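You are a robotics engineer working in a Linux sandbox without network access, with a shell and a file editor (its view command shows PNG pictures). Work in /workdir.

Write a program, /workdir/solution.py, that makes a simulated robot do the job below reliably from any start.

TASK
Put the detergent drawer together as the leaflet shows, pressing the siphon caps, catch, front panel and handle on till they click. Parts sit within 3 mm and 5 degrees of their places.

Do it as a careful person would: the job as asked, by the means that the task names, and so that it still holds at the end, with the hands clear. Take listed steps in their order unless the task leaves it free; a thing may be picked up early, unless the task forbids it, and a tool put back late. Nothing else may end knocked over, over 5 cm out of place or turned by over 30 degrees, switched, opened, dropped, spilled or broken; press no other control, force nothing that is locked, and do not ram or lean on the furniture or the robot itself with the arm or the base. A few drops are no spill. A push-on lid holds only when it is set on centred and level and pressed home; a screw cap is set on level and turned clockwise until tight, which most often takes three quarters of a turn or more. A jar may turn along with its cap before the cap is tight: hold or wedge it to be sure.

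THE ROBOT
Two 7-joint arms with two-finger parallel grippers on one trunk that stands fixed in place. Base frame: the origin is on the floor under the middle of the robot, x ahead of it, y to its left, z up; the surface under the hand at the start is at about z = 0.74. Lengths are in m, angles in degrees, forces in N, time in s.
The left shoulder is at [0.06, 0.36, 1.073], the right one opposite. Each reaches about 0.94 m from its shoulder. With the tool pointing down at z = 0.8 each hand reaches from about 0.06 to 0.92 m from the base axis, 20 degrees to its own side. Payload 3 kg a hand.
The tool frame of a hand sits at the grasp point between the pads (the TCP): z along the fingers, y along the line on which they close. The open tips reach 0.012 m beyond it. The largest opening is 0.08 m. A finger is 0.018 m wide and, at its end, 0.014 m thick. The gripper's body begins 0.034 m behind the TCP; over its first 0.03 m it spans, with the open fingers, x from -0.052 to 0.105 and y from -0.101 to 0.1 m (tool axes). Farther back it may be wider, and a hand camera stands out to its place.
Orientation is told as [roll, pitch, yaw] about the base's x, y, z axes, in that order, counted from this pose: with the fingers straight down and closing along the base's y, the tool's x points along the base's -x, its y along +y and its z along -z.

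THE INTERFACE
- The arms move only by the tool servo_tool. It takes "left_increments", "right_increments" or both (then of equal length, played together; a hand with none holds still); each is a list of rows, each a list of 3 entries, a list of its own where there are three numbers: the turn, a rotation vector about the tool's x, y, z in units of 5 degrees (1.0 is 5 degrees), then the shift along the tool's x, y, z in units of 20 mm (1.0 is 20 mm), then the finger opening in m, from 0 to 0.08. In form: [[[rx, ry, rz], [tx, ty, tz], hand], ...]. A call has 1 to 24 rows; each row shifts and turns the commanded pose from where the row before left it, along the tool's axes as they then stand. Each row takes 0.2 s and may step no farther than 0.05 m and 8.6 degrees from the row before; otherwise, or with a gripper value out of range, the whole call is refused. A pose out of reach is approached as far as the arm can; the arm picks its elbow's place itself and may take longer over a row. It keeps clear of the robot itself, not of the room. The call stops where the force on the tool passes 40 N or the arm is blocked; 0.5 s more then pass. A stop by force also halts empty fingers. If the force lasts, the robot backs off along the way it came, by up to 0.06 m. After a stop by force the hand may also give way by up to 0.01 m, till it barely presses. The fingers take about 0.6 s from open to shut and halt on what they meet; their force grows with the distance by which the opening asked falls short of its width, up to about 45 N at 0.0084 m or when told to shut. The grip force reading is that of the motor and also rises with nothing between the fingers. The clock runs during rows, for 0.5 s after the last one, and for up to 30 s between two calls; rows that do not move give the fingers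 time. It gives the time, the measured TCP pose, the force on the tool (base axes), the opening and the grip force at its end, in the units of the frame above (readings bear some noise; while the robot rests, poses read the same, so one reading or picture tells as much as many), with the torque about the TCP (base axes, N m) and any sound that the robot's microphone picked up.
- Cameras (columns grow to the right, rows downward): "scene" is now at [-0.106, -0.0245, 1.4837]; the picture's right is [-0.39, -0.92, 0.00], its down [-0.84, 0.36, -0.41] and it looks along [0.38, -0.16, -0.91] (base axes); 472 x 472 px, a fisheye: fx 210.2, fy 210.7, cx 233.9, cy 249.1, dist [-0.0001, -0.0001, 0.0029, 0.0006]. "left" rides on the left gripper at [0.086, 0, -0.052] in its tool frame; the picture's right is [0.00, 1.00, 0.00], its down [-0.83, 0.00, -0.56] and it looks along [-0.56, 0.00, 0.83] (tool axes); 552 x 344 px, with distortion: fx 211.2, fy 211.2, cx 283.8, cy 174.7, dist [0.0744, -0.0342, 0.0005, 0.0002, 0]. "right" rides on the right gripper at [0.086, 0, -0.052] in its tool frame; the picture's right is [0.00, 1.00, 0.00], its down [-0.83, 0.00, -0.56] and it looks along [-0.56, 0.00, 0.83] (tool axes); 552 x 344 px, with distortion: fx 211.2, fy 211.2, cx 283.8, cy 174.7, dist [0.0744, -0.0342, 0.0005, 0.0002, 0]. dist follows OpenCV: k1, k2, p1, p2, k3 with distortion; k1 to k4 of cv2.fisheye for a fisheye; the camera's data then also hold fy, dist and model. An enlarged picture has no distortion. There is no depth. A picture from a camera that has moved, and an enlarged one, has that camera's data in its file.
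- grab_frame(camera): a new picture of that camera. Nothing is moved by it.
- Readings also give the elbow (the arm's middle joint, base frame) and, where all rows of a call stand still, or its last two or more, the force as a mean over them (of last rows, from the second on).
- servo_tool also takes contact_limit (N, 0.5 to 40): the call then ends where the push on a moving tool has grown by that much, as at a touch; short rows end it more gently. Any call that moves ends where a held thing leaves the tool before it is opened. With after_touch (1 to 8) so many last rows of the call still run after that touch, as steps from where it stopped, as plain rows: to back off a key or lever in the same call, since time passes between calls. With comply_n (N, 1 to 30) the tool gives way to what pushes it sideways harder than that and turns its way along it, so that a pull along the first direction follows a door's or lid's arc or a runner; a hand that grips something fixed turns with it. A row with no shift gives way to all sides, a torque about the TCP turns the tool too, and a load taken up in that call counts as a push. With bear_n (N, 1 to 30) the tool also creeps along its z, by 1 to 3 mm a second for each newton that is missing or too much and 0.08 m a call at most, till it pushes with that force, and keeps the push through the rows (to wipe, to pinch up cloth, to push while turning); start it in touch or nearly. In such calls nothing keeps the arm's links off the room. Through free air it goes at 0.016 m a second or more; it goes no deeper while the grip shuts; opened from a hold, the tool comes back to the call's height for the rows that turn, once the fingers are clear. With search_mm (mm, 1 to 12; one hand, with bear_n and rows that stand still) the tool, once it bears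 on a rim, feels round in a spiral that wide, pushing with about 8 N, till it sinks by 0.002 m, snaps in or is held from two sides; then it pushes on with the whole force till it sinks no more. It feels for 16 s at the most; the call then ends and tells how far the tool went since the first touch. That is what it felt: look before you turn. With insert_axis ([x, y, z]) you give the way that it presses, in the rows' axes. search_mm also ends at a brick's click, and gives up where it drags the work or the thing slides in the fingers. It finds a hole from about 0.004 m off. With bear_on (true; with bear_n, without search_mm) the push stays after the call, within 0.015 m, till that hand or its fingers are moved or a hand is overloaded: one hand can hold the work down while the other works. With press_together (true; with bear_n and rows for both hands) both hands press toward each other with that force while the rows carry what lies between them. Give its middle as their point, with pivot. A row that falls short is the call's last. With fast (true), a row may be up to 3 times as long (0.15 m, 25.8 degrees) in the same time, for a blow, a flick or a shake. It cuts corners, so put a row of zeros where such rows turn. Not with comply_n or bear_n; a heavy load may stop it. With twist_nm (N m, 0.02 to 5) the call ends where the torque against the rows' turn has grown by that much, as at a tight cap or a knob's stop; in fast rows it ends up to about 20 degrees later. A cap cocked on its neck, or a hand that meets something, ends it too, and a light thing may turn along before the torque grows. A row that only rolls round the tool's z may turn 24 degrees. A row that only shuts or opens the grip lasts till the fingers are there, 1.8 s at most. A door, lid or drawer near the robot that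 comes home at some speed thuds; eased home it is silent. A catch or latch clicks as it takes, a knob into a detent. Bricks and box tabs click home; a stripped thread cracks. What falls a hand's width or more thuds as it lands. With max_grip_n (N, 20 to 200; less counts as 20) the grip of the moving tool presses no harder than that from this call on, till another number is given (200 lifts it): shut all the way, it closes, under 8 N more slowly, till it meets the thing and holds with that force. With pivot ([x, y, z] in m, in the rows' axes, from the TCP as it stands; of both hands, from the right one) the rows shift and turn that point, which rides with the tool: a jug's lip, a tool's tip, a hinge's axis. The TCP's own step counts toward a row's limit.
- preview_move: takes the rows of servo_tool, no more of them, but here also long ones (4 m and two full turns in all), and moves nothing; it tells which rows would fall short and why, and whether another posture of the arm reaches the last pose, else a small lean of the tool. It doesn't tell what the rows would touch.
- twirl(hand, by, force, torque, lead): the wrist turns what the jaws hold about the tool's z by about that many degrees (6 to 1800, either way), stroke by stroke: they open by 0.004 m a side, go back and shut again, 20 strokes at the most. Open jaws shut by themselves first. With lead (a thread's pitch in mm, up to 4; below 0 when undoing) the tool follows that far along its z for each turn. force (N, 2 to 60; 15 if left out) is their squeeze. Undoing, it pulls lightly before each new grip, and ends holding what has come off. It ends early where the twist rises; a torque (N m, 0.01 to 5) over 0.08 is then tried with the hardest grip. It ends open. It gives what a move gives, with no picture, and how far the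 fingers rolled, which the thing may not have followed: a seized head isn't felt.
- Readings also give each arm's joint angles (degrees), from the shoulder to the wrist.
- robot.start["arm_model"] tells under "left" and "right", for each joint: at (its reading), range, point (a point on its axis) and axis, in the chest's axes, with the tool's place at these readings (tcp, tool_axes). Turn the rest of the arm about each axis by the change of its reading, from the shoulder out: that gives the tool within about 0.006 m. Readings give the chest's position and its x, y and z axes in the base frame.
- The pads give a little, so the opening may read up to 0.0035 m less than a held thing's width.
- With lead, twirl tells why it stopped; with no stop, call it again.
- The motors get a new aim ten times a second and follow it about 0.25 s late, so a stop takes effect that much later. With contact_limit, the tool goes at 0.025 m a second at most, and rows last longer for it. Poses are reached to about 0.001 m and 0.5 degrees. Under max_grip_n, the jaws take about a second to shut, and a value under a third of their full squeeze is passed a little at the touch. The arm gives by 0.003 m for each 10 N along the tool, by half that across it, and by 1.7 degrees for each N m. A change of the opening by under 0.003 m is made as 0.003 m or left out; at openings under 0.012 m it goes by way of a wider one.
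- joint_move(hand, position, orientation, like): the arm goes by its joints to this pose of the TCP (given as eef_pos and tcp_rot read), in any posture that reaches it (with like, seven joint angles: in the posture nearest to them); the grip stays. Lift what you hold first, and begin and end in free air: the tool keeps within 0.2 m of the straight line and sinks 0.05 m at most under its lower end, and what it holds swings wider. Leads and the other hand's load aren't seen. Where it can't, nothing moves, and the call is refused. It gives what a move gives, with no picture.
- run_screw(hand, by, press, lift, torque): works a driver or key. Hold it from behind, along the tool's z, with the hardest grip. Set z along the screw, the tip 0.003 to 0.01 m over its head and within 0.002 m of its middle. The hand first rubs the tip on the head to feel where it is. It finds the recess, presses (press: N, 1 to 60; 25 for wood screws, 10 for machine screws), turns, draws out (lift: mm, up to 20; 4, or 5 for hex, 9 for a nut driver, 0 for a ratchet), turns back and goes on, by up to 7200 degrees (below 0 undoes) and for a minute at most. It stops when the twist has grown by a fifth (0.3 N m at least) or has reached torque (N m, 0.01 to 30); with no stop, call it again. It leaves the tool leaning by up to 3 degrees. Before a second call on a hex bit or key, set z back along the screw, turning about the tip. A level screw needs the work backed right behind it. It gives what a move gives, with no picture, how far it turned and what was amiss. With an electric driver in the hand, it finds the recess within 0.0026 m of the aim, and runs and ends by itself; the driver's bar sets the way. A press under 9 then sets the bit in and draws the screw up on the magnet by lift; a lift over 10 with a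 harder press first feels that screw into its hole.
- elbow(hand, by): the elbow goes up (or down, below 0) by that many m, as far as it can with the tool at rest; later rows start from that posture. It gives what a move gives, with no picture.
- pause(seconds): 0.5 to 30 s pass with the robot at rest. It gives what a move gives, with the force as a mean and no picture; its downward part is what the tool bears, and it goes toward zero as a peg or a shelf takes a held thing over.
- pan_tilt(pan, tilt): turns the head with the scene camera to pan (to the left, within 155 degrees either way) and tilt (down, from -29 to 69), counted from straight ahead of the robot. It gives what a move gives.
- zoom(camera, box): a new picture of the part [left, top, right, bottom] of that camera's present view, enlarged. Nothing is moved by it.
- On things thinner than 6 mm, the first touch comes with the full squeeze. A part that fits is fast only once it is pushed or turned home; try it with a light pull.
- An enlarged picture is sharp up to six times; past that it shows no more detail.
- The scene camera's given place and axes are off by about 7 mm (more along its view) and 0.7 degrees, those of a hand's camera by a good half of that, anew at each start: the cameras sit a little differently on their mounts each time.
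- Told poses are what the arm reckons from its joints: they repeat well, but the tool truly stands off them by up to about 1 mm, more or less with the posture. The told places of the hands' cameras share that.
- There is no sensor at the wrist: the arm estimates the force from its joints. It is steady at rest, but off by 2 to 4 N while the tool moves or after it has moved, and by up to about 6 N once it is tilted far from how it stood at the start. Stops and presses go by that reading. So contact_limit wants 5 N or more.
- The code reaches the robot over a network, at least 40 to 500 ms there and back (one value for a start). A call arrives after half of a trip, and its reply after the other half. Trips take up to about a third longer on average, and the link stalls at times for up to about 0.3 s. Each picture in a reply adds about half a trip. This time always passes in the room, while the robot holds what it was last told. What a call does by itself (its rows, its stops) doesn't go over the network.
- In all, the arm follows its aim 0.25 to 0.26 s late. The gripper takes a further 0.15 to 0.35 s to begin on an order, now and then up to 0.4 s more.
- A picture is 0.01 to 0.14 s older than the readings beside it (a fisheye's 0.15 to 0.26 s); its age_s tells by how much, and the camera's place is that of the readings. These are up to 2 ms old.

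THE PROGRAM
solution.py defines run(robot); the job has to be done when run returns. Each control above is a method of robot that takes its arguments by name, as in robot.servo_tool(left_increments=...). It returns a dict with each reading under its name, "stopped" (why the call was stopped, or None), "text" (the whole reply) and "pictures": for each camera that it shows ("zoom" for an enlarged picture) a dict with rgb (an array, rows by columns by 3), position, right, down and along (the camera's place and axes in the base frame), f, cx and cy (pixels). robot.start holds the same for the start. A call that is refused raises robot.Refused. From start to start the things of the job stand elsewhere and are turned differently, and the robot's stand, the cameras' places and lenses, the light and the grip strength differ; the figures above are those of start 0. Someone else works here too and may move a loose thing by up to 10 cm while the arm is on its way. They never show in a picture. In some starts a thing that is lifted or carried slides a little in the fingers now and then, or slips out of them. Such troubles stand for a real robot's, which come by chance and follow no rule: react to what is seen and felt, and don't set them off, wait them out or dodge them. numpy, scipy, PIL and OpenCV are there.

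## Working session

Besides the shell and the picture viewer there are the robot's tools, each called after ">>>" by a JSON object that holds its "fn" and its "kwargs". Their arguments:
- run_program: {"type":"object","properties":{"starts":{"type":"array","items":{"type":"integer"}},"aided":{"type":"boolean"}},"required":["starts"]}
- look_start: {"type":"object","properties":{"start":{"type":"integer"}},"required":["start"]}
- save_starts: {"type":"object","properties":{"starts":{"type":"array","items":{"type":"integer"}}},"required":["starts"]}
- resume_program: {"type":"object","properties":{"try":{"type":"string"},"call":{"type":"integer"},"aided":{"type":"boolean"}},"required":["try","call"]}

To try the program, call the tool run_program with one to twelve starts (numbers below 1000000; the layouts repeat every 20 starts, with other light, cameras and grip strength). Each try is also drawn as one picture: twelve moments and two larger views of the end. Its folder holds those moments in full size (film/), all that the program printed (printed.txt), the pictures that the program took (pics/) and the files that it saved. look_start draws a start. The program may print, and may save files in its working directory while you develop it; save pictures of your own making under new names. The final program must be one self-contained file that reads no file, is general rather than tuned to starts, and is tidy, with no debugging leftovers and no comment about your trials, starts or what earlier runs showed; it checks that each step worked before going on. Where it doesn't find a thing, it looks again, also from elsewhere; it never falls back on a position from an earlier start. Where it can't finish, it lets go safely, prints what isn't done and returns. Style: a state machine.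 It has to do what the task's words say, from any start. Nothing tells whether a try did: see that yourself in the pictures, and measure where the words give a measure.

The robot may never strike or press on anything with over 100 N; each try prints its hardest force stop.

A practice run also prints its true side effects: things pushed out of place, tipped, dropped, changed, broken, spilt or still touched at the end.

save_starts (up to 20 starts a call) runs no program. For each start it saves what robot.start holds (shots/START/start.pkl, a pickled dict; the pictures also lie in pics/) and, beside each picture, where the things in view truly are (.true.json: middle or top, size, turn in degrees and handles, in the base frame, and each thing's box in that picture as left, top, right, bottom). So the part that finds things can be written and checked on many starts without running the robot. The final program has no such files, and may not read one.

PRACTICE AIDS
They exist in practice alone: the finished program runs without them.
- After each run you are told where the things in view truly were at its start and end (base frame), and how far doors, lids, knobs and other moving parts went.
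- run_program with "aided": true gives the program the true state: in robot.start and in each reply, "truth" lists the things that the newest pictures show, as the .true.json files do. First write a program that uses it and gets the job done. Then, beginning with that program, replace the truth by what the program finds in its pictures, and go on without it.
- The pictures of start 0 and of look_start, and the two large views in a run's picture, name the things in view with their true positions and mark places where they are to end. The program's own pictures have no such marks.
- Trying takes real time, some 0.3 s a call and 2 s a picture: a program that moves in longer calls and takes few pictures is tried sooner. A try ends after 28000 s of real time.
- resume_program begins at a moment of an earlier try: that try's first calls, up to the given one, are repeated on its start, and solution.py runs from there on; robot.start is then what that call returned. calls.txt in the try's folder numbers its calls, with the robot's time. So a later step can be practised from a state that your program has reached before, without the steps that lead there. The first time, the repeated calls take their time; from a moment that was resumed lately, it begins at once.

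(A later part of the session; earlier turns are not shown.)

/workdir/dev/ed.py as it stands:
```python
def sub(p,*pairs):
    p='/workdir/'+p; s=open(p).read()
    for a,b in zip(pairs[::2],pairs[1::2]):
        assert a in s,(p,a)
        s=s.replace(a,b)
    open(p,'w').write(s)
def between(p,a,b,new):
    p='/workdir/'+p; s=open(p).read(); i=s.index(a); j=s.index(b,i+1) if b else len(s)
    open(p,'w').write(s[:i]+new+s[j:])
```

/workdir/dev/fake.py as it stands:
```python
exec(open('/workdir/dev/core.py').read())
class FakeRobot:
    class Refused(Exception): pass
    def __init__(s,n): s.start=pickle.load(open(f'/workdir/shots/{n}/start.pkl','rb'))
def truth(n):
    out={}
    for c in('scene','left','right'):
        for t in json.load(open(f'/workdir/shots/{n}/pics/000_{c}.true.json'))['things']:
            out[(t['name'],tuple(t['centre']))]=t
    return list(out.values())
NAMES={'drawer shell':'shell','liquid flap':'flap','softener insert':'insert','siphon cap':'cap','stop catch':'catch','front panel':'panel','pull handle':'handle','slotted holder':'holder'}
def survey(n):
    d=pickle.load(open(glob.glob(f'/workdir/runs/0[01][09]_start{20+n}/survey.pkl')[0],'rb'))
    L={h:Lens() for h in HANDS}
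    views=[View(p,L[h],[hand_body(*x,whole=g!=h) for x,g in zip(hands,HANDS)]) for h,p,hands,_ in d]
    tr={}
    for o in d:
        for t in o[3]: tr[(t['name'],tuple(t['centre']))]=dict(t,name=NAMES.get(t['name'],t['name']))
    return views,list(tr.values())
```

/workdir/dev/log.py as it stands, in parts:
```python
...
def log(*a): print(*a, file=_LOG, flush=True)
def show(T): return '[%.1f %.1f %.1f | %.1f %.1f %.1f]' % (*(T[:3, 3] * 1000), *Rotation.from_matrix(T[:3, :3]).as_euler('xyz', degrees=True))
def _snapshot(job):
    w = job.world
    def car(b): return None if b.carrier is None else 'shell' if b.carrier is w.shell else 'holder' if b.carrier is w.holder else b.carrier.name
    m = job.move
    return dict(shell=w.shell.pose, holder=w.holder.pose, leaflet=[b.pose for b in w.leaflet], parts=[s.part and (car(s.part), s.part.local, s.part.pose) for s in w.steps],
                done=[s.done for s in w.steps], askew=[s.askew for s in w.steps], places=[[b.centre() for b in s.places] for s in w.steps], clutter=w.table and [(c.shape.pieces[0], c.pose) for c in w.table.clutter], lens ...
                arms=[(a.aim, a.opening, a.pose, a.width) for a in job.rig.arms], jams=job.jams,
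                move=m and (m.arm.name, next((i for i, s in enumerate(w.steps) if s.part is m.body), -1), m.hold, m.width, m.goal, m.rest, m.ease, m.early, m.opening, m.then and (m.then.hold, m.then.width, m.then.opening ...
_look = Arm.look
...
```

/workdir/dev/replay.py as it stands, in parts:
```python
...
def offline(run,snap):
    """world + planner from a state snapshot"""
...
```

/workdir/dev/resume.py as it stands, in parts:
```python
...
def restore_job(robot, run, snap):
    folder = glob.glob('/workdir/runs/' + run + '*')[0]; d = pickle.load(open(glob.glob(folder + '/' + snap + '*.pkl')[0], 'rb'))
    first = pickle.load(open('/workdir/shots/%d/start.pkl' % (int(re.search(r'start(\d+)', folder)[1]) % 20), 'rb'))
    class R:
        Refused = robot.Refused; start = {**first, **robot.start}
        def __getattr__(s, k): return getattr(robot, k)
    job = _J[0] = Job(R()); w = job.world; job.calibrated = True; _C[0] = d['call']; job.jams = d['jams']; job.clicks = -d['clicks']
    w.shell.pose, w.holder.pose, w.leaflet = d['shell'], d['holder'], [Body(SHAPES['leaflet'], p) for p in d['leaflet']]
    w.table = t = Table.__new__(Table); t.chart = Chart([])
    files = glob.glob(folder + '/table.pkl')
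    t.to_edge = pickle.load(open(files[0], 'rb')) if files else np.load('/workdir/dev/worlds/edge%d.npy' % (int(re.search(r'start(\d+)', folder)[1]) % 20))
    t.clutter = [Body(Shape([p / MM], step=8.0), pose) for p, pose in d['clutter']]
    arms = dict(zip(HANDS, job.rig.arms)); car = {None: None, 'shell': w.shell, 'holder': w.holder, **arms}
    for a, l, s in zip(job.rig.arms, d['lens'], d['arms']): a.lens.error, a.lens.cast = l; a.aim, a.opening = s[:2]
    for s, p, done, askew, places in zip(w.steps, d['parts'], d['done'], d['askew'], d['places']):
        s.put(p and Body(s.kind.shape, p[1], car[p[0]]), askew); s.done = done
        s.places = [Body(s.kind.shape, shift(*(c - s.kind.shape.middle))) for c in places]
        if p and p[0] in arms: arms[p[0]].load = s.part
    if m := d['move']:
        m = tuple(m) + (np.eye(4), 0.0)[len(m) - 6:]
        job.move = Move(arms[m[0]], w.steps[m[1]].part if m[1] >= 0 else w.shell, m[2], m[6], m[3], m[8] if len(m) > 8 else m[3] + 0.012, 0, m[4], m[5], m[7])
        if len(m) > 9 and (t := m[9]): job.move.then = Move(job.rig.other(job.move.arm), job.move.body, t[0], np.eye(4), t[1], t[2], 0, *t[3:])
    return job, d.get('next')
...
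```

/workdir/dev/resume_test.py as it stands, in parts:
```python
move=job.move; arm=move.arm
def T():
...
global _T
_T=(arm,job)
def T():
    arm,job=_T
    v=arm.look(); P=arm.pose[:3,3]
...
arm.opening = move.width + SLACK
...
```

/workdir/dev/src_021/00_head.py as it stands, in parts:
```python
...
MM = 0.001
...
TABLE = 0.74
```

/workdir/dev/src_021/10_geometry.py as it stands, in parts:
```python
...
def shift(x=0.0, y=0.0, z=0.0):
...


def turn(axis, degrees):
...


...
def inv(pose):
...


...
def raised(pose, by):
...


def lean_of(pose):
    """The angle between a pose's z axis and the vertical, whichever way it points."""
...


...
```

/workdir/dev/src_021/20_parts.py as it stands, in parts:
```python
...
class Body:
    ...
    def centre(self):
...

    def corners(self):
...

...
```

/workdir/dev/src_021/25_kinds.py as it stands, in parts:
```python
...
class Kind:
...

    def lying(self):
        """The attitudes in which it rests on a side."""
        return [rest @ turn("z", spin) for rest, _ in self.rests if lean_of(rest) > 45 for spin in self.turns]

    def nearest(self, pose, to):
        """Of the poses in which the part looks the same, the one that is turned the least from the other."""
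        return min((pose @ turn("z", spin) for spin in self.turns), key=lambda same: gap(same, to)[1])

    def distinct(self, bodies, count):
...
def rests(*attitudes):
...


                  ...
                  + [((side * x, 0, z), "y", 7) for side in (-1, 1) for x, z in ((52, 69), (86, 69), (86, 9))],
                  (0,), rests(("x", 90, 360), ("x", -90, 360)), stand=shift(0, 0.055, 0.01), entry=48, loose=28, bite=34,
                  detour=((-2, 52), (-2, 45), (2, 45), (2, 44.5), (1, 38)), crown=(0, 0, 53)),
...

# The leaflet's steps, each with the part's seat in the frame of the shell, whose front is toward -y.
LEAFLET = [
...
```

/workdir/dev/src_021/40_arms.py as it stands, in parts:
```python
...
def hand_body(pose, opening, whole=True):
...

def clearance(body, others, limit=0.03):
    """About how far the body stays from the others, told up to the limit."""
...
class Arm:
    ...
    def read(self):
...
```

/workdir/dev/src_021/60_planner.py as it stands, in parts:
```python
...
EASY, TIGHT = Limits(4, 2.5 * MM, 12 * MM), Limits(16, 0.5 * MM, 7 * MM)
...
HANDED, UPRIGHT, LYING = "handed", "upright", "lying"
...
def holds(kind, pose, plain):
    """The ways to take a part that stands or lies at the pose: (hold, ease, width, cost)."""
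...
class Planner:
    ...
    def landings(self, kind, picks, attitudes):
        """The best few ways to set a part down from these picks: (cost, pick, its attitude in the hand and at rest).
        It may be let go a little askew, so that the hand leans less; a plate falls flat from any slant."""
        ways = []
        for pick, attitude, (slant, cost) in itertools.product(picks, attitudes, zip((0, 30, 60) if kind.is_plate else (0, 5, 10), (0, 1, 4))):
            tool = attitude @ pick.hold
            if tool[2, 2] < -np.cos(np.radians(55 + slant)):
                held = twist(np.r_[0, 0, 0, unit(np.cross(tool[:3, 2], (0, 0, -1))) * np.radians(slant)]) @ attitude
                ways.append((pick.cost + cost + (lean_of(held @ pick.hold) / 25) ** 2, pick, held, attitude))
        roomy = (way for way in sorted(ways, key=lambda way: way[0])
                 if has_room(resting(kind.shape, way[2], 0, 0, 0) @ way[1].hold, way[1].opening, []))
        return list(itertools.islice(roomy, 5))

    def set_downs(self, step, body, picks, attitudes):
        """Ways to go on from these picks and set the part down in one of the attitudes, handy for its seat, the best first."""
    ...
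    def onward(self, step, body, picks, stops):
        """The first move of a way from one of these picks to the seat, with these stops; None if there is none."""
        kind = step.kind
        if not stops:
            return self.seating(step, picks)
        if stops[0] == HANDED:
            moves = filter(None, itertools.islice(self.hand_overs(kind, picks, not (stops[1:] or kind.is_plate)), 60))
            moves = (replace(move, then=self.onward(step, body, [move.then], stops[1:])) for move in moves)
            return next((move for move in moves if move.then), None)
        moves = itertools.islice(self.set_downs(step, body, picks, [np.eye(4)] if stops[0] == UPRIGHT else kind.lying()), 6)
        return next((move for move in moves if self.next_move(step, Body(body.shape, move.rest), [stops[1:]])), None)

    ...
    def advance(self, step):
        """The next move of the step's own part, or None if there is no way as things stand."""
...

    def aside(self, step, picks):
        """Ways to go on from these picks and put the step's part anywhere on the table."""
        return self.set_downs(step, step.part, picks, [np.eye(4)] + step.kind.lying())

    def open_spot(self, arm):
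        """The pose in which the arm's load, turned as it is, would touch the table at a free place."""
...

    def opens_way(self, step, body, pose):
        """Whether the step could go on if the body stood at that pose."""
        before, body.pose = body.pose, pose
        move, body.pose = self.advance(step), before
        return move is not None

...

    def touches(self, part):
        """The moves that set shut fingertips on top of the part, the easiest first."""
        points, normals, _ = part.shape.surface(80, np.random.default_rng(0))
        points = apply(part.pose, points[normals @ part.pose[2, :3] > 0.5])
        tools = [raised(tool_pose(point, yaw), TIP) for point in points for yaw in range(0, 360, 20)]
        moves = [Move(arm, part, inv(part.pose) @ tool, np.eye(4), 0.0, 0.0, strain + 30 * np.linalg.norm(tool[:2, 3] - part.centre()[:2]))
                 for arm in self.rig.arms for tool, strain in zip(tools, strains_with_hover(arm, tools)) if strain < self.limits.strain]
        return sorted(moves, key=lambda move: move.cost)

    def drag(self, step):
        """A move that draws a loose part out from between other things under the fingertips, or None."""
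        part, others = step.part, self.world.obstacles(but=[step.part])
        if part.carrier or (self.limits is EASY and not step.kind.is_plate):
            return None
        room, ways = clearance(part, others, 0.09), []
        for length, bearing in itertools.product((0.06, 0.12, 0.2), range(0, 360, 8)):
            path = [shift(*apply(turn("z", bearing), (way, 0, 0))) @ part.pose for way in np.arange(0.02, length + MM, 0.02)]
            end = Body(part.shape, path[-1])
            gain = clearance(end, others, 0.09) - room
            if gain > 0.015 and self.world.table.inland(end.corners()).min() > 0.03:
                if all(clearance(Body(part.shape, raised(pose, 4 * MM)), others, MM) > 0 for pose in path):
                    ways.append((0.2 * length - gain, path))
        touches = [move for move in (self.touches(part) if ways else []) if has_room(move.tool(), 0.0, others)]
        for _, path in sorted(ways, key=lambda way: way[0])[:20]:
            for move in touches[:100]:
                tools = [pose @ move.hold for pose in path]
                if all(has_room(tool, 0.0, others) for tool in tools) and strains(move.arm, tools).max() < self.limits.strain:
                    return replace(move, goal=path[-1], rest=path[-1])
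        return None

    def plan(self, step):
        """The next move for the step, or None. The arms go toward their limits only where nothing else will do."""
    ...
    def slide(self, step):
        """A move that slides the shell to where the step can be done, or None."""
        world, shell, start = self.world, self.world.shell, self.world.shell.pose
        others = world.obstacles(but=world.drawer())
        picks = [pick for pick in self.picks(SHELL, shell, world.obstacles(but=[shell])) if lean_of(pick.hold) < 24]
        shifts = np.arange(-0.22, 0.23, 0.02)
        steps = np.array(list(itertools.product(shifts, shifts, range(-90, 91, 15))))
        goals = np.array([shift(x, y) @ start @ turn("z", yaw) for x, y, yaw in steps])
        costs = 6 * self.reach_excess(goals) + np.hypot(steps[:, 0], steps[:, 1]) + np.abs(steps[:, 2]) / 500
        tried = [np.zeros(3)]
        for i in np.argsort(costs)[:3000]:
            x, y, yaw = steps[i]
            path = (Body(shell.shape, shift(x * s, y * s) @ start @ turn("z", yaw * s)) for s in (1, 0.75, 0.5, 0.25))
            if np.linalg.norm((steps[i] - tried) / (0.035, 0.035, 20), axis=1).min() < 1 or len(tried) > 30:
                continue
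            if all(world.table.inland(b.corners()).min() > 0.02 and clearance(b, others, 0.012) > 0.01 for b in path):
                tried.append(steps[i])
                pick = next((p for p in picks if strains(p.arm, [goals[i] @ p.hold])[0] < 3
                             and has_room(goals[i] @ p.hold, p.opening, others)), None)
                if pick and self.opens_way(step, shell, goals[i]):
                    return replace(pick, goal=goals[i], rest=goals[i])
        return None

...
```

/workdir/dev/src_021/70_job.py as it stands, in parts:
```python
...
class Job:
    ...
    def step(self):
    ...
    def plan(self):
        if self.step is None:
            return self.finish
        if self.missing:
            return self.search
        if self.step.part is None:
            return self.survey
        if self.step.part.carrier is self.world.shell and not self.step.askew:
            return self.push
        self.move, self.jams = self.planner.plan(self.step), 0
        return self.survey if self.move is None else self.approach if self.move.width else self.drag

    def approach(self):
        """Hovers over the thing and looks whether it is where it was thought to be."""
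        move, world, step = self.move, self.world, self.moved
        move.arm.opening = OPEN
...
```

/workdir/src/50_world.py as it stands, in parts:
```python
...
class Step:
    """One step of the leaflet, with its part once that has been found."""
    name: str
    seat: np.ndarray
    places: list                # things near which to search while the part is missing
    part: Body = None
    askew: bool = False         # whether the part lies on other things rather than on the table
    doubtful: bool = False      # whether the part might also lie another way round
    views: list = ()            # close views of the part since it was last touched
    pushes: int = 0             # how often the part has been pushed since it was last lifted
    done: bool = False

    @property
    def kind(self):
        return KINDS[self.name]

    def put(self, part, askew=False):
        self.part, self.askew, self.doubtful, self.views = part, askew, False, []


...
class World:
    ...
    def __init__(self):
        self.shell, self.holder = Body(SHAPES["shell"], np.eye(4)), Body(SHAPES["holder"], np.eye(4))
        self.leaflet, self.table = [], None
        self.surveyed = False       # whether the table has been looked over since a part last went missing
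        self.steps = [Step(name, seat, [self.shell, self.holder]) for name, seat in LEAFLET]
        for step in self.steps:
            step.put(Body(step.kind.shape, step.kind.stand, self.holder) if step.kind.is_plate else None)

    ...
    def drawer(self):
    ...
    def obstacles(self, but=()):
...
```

View /tmp/o.png

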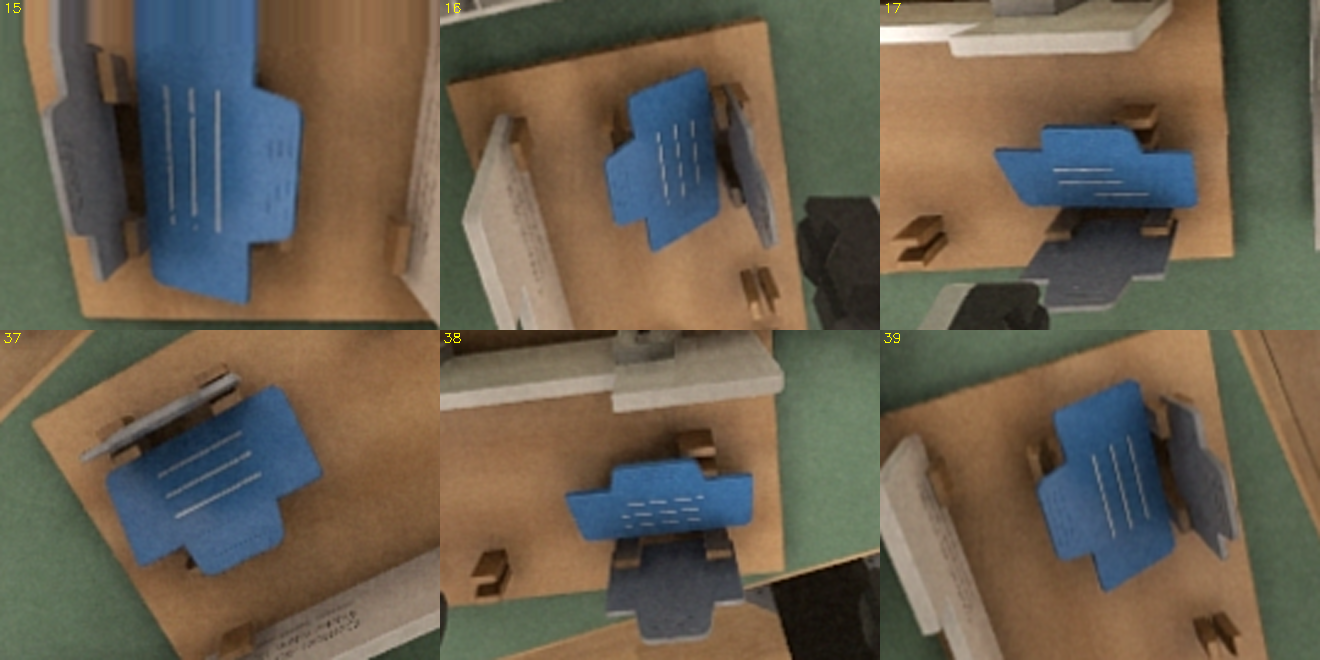

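```bash
cd /workdir && show(){ awk -v a="$2" -v b="$3" '$0~"^[A-Z_]+ .* c[0-9]+ t"{match($0,/ c[0-9]+ t/); c=substr($0,RSTART+2,RLENGTH-4)+0; on=(c>=a&&c<=b)} on' runs/$1/log.txt | grep -v "posture\|^CARRY\|^LIFT\|^PRESS\|^LET_GO" | awk '/^    fit/{k=$2 $3 $4; if(k==p) next; p=k; print; next} {p=""; print}' | cut -c1-200; }; echo 112; show 022_start112 186 228; echo 114; show 022_start114 182 219; echo 117; show 022_start117 125 180; grep -B6 -A3 "40 N" runs/022_start109/log.txt | cut -c1-200
```

```text
112
PLAN insert c186 t359 v40
    move right insert seat pick [653.6 -200.9 798.0 | 180.0 0.0 -45.0] w4 cost 0.1 early 0
APPROACH insert c186 t359 v40
    fit insert [41] 0.64 [-0.2 6.2 0.3 | 0.0 -0.0 -1.4]
    fit insert [41] 0.24 [-0.1 -1.3 -1.2 | 1.2 -0.0 -0.0]
    fit insert [41] 0.25 [-0.1 -3.4 -4.9 | -8.2 0.0 0.2]
    fit insert [41] 0.07 [0.1 1.4 1.9 | -9.3 0.0 0.2]
    fit insert [41] 0.64 [-1.4 1.0 0.3 | 0.0 -0.0 -1.5]
GRASP insert c188 t362 v41
    c191 r servo {'contact_limit': 8} z57.9 F [0.1 0.7 0.1] w16.3 
    shut w3.3
ALIGN insert c195 t380 v41
    fit shell [42] 0.70 [1.1 -2.1 0.2 | 0.0 0.0 -0.2]
    fit shell [44] 0.43 [0.3 1.1 -0.3 | 0.1 -0.2 0.1]
    fit insert [43, 44] 0.57 [-0.3 -0.2 1.4 | -0.2 -0.1 0.2]
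    in hand [0.4 0.4 -1.9 | -0.1 0.6 -0.5] shell [566.9 -11.9 740.4 | -0.0 -0.0 106.2]
INSERT insert c199 t384 v44
    home 3 [0.2 -0.1 0.2 | 0.2 0.3 0.3]
    c203 r servo {'contact_limit': 8} z73.7 F [ 1.2 -1.   1. ] w3.0 
    c204 r servo {'contact_limit': 8} z72.8 F [-1.1  1.9 -1.6] w3.0 stopped in row 3 : 
    part at [0.5 0.8 53.9 | 0.3 -0.2 0.0]
ALIGN insert c206 t396 v44
    fit shell [45] 0.69 [-0.1 -0.2 0.0 | 0.0 0.0 -0.2]
    fit shell [47] 0.42 [-0.5 1.1 -0.4 | 0.1 -0.2 0.1]
    fit insert [46, 47] 0.56 [0.0 1.7 -6.7 | 1.7 -0.1 -0.3]
    in hand [0.8 0.3 4.7 | -0.1 -1.0 -0.2] shell [566.9 -12.0 740.2 | -0.0 -0.0 106.1]
ALIGN insert c210 t398 v47
    fit shell [48] 0.68 [0.1 -0.2 0.0 | 0.0 0.0 -0.1]
    fit shell [50] 0.43 [-0.2 1.1 -0.2 | 0.1 -0.2 0.1]
    fit insert [49, 50] 0.56 [-0.3 0.3 -0.2 | 0.0 -0.2 -0.0]
    in hand [0.7 0.7 4.7 | -0.1 -1.0 -0.2] shell [566.9 -11.7 740.3 | 0.0 -0.0 106.1]
INSERT insert c213 t398 v50
    home 2 [-0.2 0.3 -0.0 | 0.1 -0.1 -0.2]
    c216 r servo {'contact_limit': 8} z88.7 F [ 0.   0.2 -0.3] w3.0 stopped in row 24 : 
    part at [-0.7 -0.5 54.7 | 0.0 0.3 -0.2]
ALIGN insert c218 t408 v50
    fit shell [51] 0.70 [-0.2 -0.2 0.1 | 0.0 0.0 -0.1]
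    fit shell [53] 0.44 [-0.2 1.2 -0.2 | 0.1 -0.2 0.1]
    fit insert [52, 53] 0.60 [-0.1 -1.4 0.7 | -1.8 -0.1 -0.0]
    in hand [0.5 0.8 3.9 | -0.0 0.8 -0.2] shell [567.0 -11.7 740.3 | -0.0 -0.0 106.1]
INSERT insert c221 t408 v53
    home 3 [-0.7 -0.1 -0.5 | 0.0 0.1 -0.3]
    c225 r servo {'contact_limit': 8} z78.3 F [-0.9 -0.5  0.4] w3.0 
    c226 r servo {'contact_limit': 8} z68.2 F [-2.4  0.   0.8] w3.0 stopped in row 6 : 
    part at [-1.0 1.3 2.0 | -0.0 0.1 0.2]
    part at [-1.0 1.3 2.0 | -0.0 0.1 0.2]
CHECK insert c228 t422 v53
    fit shell [54] 0.71 [0.1 -0.3 -0.1 | 0.0 0.0 -0.0]
    fit insert [54] 0.57 [-1.0 1.3 1.5 | 0.8 0.6 0.6]
114
PLAN insert c182 t368 v42
    move right insert seat pick [657.6 -440.9 798.0 | -180.0 -0.0 -170.0] w4 cost 0.4 early 0
APPROACH insert c182 t368 v42
    fit insert [43] 0.71 [-1.1 -4.4 0.2 | -0.0 0.0 -0.4]
    fit insert [43] 0.26 [-0.1 0.3 -3.7 | 0.3 0.0 -0.0]
    fit insert [43] 0.25 [-0.1 -5.6 -3.0 | -9.4 0.0 0.2]
    fit insert [43] 0.07 [-0.1 -7.3 -4.7 | 0.9 -0.0 -0.0]
    fit insert [43] 0.71 [1.4 0.5 0.2 | -0.0 0.0 -0.4]
GRASP insert c184 t372 v43
    home 3 [0.0 0.3 0.0 | 0.2 -0.1 -0.0]
    c188 r servo {'contact_limit': 8} z57.8 F [-1.3 -0.9 -0.5] w16.2 
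    shut w3.4
ALIGN insert c191 t386 v43
    fit shell [44] 0.61 [0.1 1.0 -0.1 | -0.0 -0.0 0.0]
    fit shell [46] 0.63 [-0.1 -0.3 -0.7 | 0.0 0.0 0.1]
    fit insert [45, 46] 0.60 [0.1 -0.3 1.8 | 0.1 -0.4 0.0]
    in hand [0.0 -0.3 -1.7 | -0.4 -0.3 -0.0] shell [732.9 32.9 739.7 | -0.0 0.0 -5.4]
INSERT insert c195 t391 v46
    home 2 [0.4 -0.0 -0.3 | -0.0 -0.1 0.0]
    c198 r servo {'contact_limit': 8} z71.9 F [-1.2  0.1 -1. ] w3.4 
    c199 r servo {'contact_limit': 8} z67.7 F [-2.9  1.9 -0.5] w3.4 stopped in row 5 : 
    part at [-0.5 -0.1 54.0 | -0.1 -0.0 -0.0]
ALIGN insert c201 t404 v46
    fit shell [47] 0.61 [0.2 -0.5 -0.2 | -0.0 -0.0 -0.0]
    fit shell [49] 0.62 [-0.2 -0.0 -0.6 | 0.1 -0.0 0.1]
    fit insert [48, 49] 0.59 [0.2 0.2 0.3 | 0.1 -0.2 0.0]
    in hand [0.1 -0.3 -1.7 | -0.5 -0.2 -0.1] shell [733.0 32.5 739.7 | -0.0 0.0 -5.4]
INSERT insert c204 t404 v49
    home 1 [0.4 -0.5 0.6 | -0.1 -0.0 -0.1]
    c206 r servo {'contact_limit': 8} z72.9 F [-2.8  0.3 -0.3] w3.4 
    c207 r servo {'contact_limit': 8} z67.3 F [-1.8  1.1  1.8] w3.4 stopped in row 6 : 
    part at [-1.2 0.5 54.3 | 0.3 -0.0 0.1]
ALIGN insert c209 t417 v49
    fit shell [50] 0.60 [1.1 -0.2 -0.2 | -0.0 -0.0 0.1]
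    fit shell [52] 0.61 [-0.2 0.0 -0.6 | 0.1 0.0 0.1]
    fit insert [51, 52] 0.58 [-0.2 -0.0 0.7 | 0.4 -0.1 -0.1]
    in hand [-0.3 -0.6 -1.9 | -0.6 0.2 -0.1] shell [733.8 32.5 739.6 | 0.0 0.0 -5.3]
INSERT insert c212 t417 v52
    home 3 [-0.4 0.1 1.0 | -0.4 -0.2 -0.0]
    c216 r servo {'contact_limit': 8} z73.1 F [-3.6 -1.2  0.1] w3.4 
    c217 r servo {'contact_limit': 8} z61.5 F [-1.7 -1.6  5.3] w3.4 
    part at [-2.1 -1.1 1.9 | -0.0 0.1 0.1]
    part at [-2.1 -1.1 1.9 | -0.0 0.1 0.1]
CHECK insert c219 t433 v52
    fit shell [53] 0.59 [0.9 0.0 -0.1 | 0.0 -0.0 0.2]
    fit insert [53] 0.60 [-0.9 -0.2 0.4 | -0.2 0.5 -0.3]
117
PLAN insert c125 t244 v33
    move right insert [640.0 -420.0 740.0 | 0.0 0.0 60.0] pick [858.8 19.6 800.3 | 180.0 -37.5 10.0] w36 cost 7.5 early 0
APPROACH insert c125 t244 v33
    fit insert [34] 0.71 [-1.6 -0.2 0.2 | -0.0 0.0 -1.8]
    fit insert [34] 0.16 [0.2 -5.2 9.4 | -3.9 0.0 0.1]
    fit insert [34] 0.20 [-0.1 7.1 -2.3 | 6.9 0.0 -0.2]
    fit insert [34] 0.71 [-1.2 -1.9 0.2 | -0.0 0.0 -1.8]
GRASP insert c128 t252 v34
    c130 r servo {'contact_limit': 8} z60.6 F [-2.4 -1.1  0.3] w47.7 
    shut w0.0
    ! missed w0.0
APPROACH insert c133 t262 v34
    fit insert [35] 0.78 [0.6 1.0 0.1 | -0.0 -0.0 -1.0]
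    fit insert [35] 0.15 [-0.1 4.0 -4.1 | 0.8 0.0 -0.0]
    fit insert [35] 0.12 [0.1 1.2 1.8 | 6.5 0.0 -0.2]
    fit insert [35] 0.18 [-0.0 7.1 -1.5 | 1.4 -0.0 -0.0]
    fit insert [35] 0.08 [-1.4 2.1 0.0 | 0.0 -0.0 -10.5]
PLAN insert c135 t263 v35
    move left insert [580.0 -330.0 740.0 | 0.0 0.0 -60.0] pick [879.9 41.6 800.7 | 180.0 30.0 164.0] w36 cost 11.4 early 0
APPROACH insert c135 t263 v35
    fit insert [36] 0.49 [0.7 -0.2 0.4 | 0.0 0.0 -1.2]
    fit insert [36] 0.11 [4.3 3.1 -0.1 | 0.0 -0.0 2.9]
    fit insert [36] 0.12 [0.6 1.0 -0.0 | -0.0 -0.0 -15.8]
    fit insert [36] 0.11 [-2.6 2.7 -0.0 | -0.0 0.0 -4.9]
    fit insert [36] 0.50 [-0.2 0.2 0.4 | -0.0 -0.0 -0.1]
GRASP insert c140 t276 v36
    home 3 [-0.4 -1.4 -0.3 | -0.0 -0.2 0.3]
    c144 l servo {'contact_limit': 8} z60.5 F [-1.5 -1.8  2.1] w48.1 
    shut w35.2
SET_DOWN insert c147 t290 v36
    fit insert [37] 0.56 [-2.2 -0.1 0.6 | -0.0 0.1 0.2]
    fit insert [37] 0.40 [-4.7 -0.0 -0.0 | -0.0 5.8 0.2]
    c151 l servo {'contact_limit': 6} z65.5 F [-2.5 -2.   3.7] w35.2 
PLAN insert c153 t298 v37
    move right insert seat pick [580.0 -330.0 798.0 | -180.0 0.0 -150.0] w4 cost 0.2 early 0
APPROACH insert c153 t298 v37
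    fit insert [38] 0.66 [0.4 -6.2 0.3 | -0.0 -0.0 0.1]
    fit insert [38] 0.23 [-0.2 6.6 -4.6 | 14.4 0.0 -0.4]
    fit insert [38] 0.24 [-0.1 -2.6 -3.8 | -9.9 0.0 0.3]
    fit insert [38] 0.66 [3.2 0.1 0.3 | 0.0 0.0 0.1]
GRASP insert c157 t308 v38
    c159 r servo {'contact_limit': 8} z57.5 F [-1.3 -0.6  0.7] w15.6 
    shut w3.4
ALIGN insert c162 t319 v38
    fit shell [39] 0.61 [0.5 0.3 0.0 | 0.0 -0.0 0.0]
    fit shell [41] 0.61 [-0.7 1.0 -0.7 | 0.1 0.0 0.1]
    fit insert [40, 41] 0.56 [-0.3 0.1 1.6 | -0.0 0.3 0.1]
    in hand [-0.0 0.0 -2.3 | -0.3 0.0 -0.3] shell [659.6 -30.5 740.0 | 0.0 0.0 4.3]
INSERT insert c166 t324 v41
    home 1 [0.1 0.4 0.3 | 0.2 -0.0 -0.0]
    c168 r servo {'contact_limit': 8} z72.3 F [-1.  -0.1 -0.8] w3.4 
    c169 r servo {'contact_limit': 8} z65.2 F [-1.3 -1.1 -0.4] w3.4 stopped in row 6 : 
    part at [-0.3 0.7 53.8 | 0.1 0.0 0.1]
ALIGN insert c171 t336 v41
    fit shell [42] 0.60 [0.4 -0.1 -0.2 | 0.0 -0.0 0.0]
    fit shell [44] 0.60 [-0.4 0.8 -0.5 | 0.1 0.0 0.2]
    fit insert [43, 44] 0.58 [-0.2 1.0 0.1 | 1.1 0.2 0.0]
    in hand [0.2 0.0 -2.3 | -0.5 -1.1 -0.3] shell [659.9 -30.5 739.8 | 0.0 0.0 4.4]
INSERT insert c174 t336 v44
    home 2 [0.2 -0.7 0.1 | -0.1 0.3 -0.1]
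    c177 r servo {'contact_limit': 8} z70.4 F [-0.9 -0.3  0.1] w3.4 
    c178 r servo {'contact_limit': 8} z61.2 F [-1.  -0.8  0.9] w3.4 stopped in row 6 : 
    part at [1.5 0.0 1.8 | -0.2 0.1 0.1]
    part at [1.5 0.0 1.8 | -0.2 0.1 0.1]
CHECK insert c180 t349 v44
    fit shell [45] 0.59 [0.5 -0.3 -0.1 | 0.0 -0.0 0.2]
    fit insert [45] 0.58 [-0.3 0.5 0.2 | 0.5 -0.1 0.0]
LIFT catch c232 t475 v51
CARRY catch c233 t477 v51
SET_DOWN catch c235 t484 v51
    fit catch [52] 0.60 [0.4 -0.5 0.7 | -0.3 -0.1 0.0]
    fit catch [52] 0.37 [0.3 -1.5 -0.4 | 9.1 -0.0 -0.0]
    fit catch [52] 0.38 [0.3 -1.6 -0.4 | 9.4 -0.0 -0.0]
    c238 r servo {'contact_limit': 6} z26.9 F [-1.3 -1.   1.7] w27.4 stopped in row 11 : the force on the tool passed its limit at 40 N ; the commanded pose is now the measured one
PLAN catch c240 t491 v52
    move right catch seat pick [610.0 -390.0 763.5 | 180.0 0.0 -30.0] w16 cost 0.2 early 0
APPROACH catch c240 t491 v52
```

```bash
cd /workdir && python3 - <<'E'
exec(open('dev/ed.py').read())
sub('src/25_kinds.py',
'''(0,), rests(("x", 90, 360), ("x", -90, 360)), stand''','''(0,), rests(("x", 0, 360), ("x", 90, 360), ("x", -90, 360)), stand''',
'''    def lying(self):
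        """The attitudes in which it rests on a side."""
        return [rest @ turn("z", spin) for rest, _ in self.rests if lean_of(rest) > 45 for spin in self.turns]
''','''    def lying(self):
        """The attitudes in which it rests on a side."""
        return [rest @ turn("z", spin) for rest, _ in self.rests if lean_of(rest) > 45 for spin in self.turns]

    def standing(self):
        """The upright attitude, if it can stand on its own."""
        return [rest for rest, _ in self.rests if rest[2, 2] > 0.9]
''')
between('src/25_kinds.py',"# The leaflet's steps",None,'''# The leaflet's steps: the picture that shows it, the part, and its seat in the frame of the shell (front toward -y).
LEAFLET = [
    (2, "long divider", shift(0.012, 0, 0.004) @ turn("z", 90)),
    (3, "flap", shift(-0.03325, 0, 0.004)),
    (3, "short divider", shift(0.04525, 0, 0.004)),
    (4, "cap", shift(0.045, 0.07, 0.007)),
    (4, "cap", shift(0.045, -0.055, 0.007)),
    (5, "insert", shift(0.04525, -0.05425, 0.004)),
    (6, "catch", shift(-0.035, 0.1085, 0.033)),
    (7, "panel", shift(0, -0.12125, 0.002)),
    (8, "handle", shift(0, -0.12925, 0.05)),
]
''')
sub('src/50_world.py','''    name: str
    seat''','''    picture: int                # steps that the leaflet shows in one picture may be taken in any order
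    name: str
    seat''',
"[Step(name, seat, [self.shell, self.holder]) for name, seat in LEAFLET]","[Step(*entry, [self.shell, self.holder]) for entry in LEAFLET]")
sub('src/60_planner.py',
'''        for pick, attitude, (slant, cost) in itertools.product(picks, attitudes, zip((0, 30, 60) if kind.is_plate else (0, 5, 10), (0, 1, 4))):
            tool = attitude @ pick.hold
''','''        for pick, attitude, level in itertools.product(picks, attitudes, range(3)):
            tool, slant = attitude @ pick.hold, level * (30 if kind.is_plate and lean_of(attitude) > 45 else 5)
''',"ways.append((pick.cost + cost + (lean_of(held","ways.append((pick.cost + level ** 2 + (lean_of(held",
"[np.eye(4)] if stops[0] == UPRIGHT else kind.lying()","kind.standing() if stops[0] == UPRIGHT else kind.lying()",
'''    def aside(self, step, picks):
        """Ways to go on from these picks and put the step's part anywhere on the table."""
        return self.set_downs(step, step.part, picks, [np.eye(4)] + step.kind.lying())

''','',
'''        if part.carrier or (self.limits is EASY and not step.kind.is_plate):
''','''        if part.corners()[:, 2].min() > TABLE + 2.5 * MM or (self.limits is EASY and not step.kind.is_plate):
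''',
"self.opens_way(step, shell, goals[i])","self.opens_way(step, {shell: goals[i]})")
between('src/60_planner.py','    def opens_way','    def touches','''    def opens_way(self, step, poses):
        """Whether the step could go on if some bodies stood at other poses."""
        before = {body: body.local for body in poses}
        for body, pose in poses.items():
            body.pose = pose
        move = self.advance(step)
        for body, local in before.items():
            body.local = local
        return move is not None

    def removals(self, step):
        """Moves that take the step's part from where it is: to any free place, best to one where it stands."""
        picks = self.picks(step.kind, step.part, self.world.obstacles(but=[step.part]))
        for attitudes in (step.kind.standing(), step.kind.lying()):
            yield from itertools.islice(self.set_downs(step, step.part, picks, attitudes), 4)

    def clear_away(self, step):
        """A move that takes another part out of the step's way, or None."""
        world, places = self.world, [step.part.centre(), (self.world.shell.pose @ step.seat)[:3, 3]]
        near = [other for other in world.steps if other is not step and other.part and other.part not in world.drawer()
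                and np.linalg.norm(other.part.centre() - places, axis=1).min() < 0.25]
        plates = [other for other in near if other.part.carrier is world.holder]
        for group in [(other,) for other in near] + [plates[:count] for count in range(2, len(plates) + 1)]:
            gone = {other.part: raised(other.part.pose, -1) for other in group}
            for other in group if self.opens_way(step, gone) else ():
                if other.picture == step.picture and (move := self.advance(other)):
                    return move
                for move in self.removals(other):
                    if self.opens_way(step, gone | {other.part: move.rest}):
                        return move
        return None

''')
sub('src/70_job.py','''        self.move, self.jams = self.planner.plan(self.step), 0
        return self.survey if self.move is None else self.approach if self.move.width else self.drag
''','''        self.move, self.jams = self.planner.plan(self.step), 0
        if self.move is None:
            return self.survey
        self.world.steps.sort(key=lambda step: (step.picture, not step.done, step is not self.moved))
        return self.approach if self.move.width else self.drag
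''')
E
grep -n "moved(self)" -A3 src/70_job.py; sed -i 's/    s=.%s w%.0f lean %.0f hold %s.%(m.arm.name\[0\],/    s="%s %s w%.0f lean %.0f hold %s"%([x.name for x in w.steps if x.part is m.body][0],m.arm.name[0],/' dev/t_case.py; python3 dev/t_case.py 022_start116:s059_search:1 022_start116:s121_search:1 019_start83:s044_search:0
```

```text
40:    def moved(self):
41-        """The step whose part the present move takes; None if it takes the shell."""
42-        return next((step for step in self.world.steps if step.part is self.move.body), None)
43-
022_start116:s059_search:1 flap NO PLAN TIGHT 14s
022_start116:s121_search:1 flap NO PLAN TIGHT 6s
019_start83:s044_search:0 long divider NO PLAN TIGHT 11s
```

```bash
cd /workdir && python3 - <<'E'
exec(open('dev/ed.py').read())
sub('dev/log.py',"    m = job.move\n    return dict(","    m = job.move; steps = w.__dict__.setdefault('fixed', list(w.steps))\n    return dict(","for s in w.steps],\n                done=[s.done for s in w.steps], askew=[s.askew for s in w.steps], places=[[b.centre() for b in s.places] for s in w.steps]","for s in steps],\n                done=[s.done for s in steps], askew=[s.askew for s in steps], places=[[b.centre() for b in s.places] for s in steps]","enumerate(w.steps) if s.part is m.body","enumerate(steps) if s.part is m.body")
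sub('dev/resume.py',"    if m := d['move']:","    w.fixed = list(w.steps)\n    if m := d['move']:")
E
cat > /tmp/t.py <<'E'
exec(open('/workdir/dev/replay.py').read())
w,P=offline('022_start116','s059_search'); s=w.steps[1]; k=s.kind
print(show(inv(w.holder.pose)@s.part.pose), clearance(s.part,[w.holder])*1e3)
for name,gone in (('all',[2,7]),('short',[2]),('panel',[7])):
  for P.limits in (EASY,TIGHT):
    others=w.obstacles(but=[s.part]+[w.steps[i].part for i in gone])
    picks=P.picks(k,s.part,others); print(name,len(picks),[(p.arm.name,round(p.width*1e3),show(p.hold)) for p in picks[:2]])
others=w.obstacles(but=[s.part]+[w.steps[i].part for i in (2,7)])
for hold,ease,width,cost in holds(k,s.part.pose,False):
    tool=s.part.pose@hold@ease
    if width>0.01 and abs(hold[0,2])<0.05 or cost<3.5: print(round(width*1e3),show(hold),'lean %.0f'%lean_of(tool),'z%.0f'%((tool[2,3]-TABLE)*1e3),'clr holder %.1f self %.1f'%(clearance(hand_body(tool,width+0.007),[w.holder])*1e3,clearance(hand_body(tool,width+0.007),[s.part])*1e3))
E
python3 /tmp/t.py | cut -c1-220 | head -40
```

```text
[56.5 -44.9 12.2 | -60.90 0.09 -3.21] 0.742518978978264
all 0 []
all 0 []
short 0 []
short 0 []
panel 0 []
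panel 0 []
62 [-1.3 -3.2 31.0 | 90.00 0.00 157.50] lean 25 z31 clr holder -2.9 self 3.7
62 [-1.3 -3.2 31.0 | -90.00 0.00 -22.50] lean 25 z31 clr holder -2.9 self 3.7
62 [-0.9 -3.4 31.0 | 90.00 -0.00 165.00] lean 19 z31 clr holder -2.1 self 3.8
62 [-0.9 -3.4 31.0 | -90.00 0.00 -15.00] lean 19 z31 clr holder -2.1 self 3.8
62 [-0.5 -3.5 31.0 | 90.00 0.00 172.50] lean 13 z31 clr holder -1.2 self 3.8
62 [-0.5 -3.5 31.0 | -90.00 0.00 -7.50] lean 13 z31 clr holder -1.2 self 3.8
62 [-0.0 -9.8 34.5 | 90.00 0.00 180.00] lean 29 z38 clr holder -4.9 self 0.0
62 [-0.0 -3.5 31.0 | 90.00 -0.00 180.00] lean 11 z31 clr holder -0.7 self 4.4
62 [-0.0 -9.8 34.5 | -90.00 0.00 0.00] lean 29 z38 clr holder -4.9 self 0.0
62 [-0.0 -3.5 31.0 | -90.00 0.00 0.00] lean 11 z31 clr holder -0.7 self 4.4
62 [0.5 -3.5 31.0 | 90.00 0.00 -172.50] lean 13 z31 clr holder -1.2 self 3.8
62 [0.5 -3.5 31.0 | -90.00 -0.00 7.50] lean 13 z31 clr holder -1.2 self 3.8
62 [0.9 -3.4 31.0 | 90.00 0.00 -165.00] lean 19 z31 clr holder -2.2 self 3.8
62 [0.9 -3.4 31.0 | -90.00 -0.00 15.00] lean 19 z31 clr holder -2.2 self 3.8
62 [1.3 -3.2 31.0 | 90.00 0.00 -157.50] lean 25 z31 clr holder -3.0 self 3.7
62 [1.3 -3.2 31.0 | -90.00 -0.00 22.50] lean 25 z31 clr holder -3.0 self 3.7
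45 [31.7 -3.2 22.5 | 90.00 0.00 157.50] lean 25 z26 clr holder -4.5 self -1.8
45 [31.7 -3.2 22.5 | -90.00 0.00 -22.50] lean 25 z26 clr holder -4.5 self -1.8
45 [32.1 -3.4 22.5 | 90.00 -0.00 165.00] lean 19 z26 clr holder -4.7 self -0.2
45 [32.1 -3.4 22.5 | -90.00 0.00 -15.00] lean 19 z26 clr holder -4.7 self -0.2
45 [32.5 -3.5 22.5 | 90.00 0.00 172.50] lean 13 z27 clr holder -3.8 self 1.5
45 [32.5 -3.5 22.5 | -90.00 0.00 -7.50] lean 13 z27 clr holder -3.8 self 1.5
45 [33.0 -9.8 26.0 | 90.00 0.00 180.00] lean 29 z33 clr holder -4.9 self -0.0
45 [33.0 -3.5 22.5 | 90.00 -0.00 180.00] lean 11 z27 clr holder -3.3 self 2.5
45 [33.0 -9.8 26.0 | -90.00 0.00 0.00] lean 29 z33 clr holder -4.9 self -0.0
45 [33.0 -3.5 22.5 | -90.00 0.00 0.00] lean 11 z27 clr holder -3.3 self 2.5
45 [33.5 -3.5 22.5 | 90.00 0.00 -172.50] lean 13 z27 clr holder -3.8 self 3.2
45 [33.5 -3.5 22.5 | -90.00 -0.00 7.50] lean 13 z27 clr holder -3.8 self 3.2
45 [33.9 -3.4 22.5 | 90.00 0.00 -165.00] lean 19 z26 clr holder -4.7 self 3.3
45 [33.9 -3.4 22.5 | -90.00 -0.00 15.00] lean 19 z26 clr holder -4.7 self 3.3
45 [34.3 -3.2 22.5 | 90.00 0.00 -157.50] lean 25 z26 clr holder -4.5 self 3.5
45 [34.3 -3.2 22.5 | -90.00 -0.00 22.50] lean 25 z26 clr holder -4.5 self 3.5
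45 [-33.0 -9.7 26.0 | 90.00 0.00 180.00] lean 29 z33 clr holder -4.9 self 0.0
```

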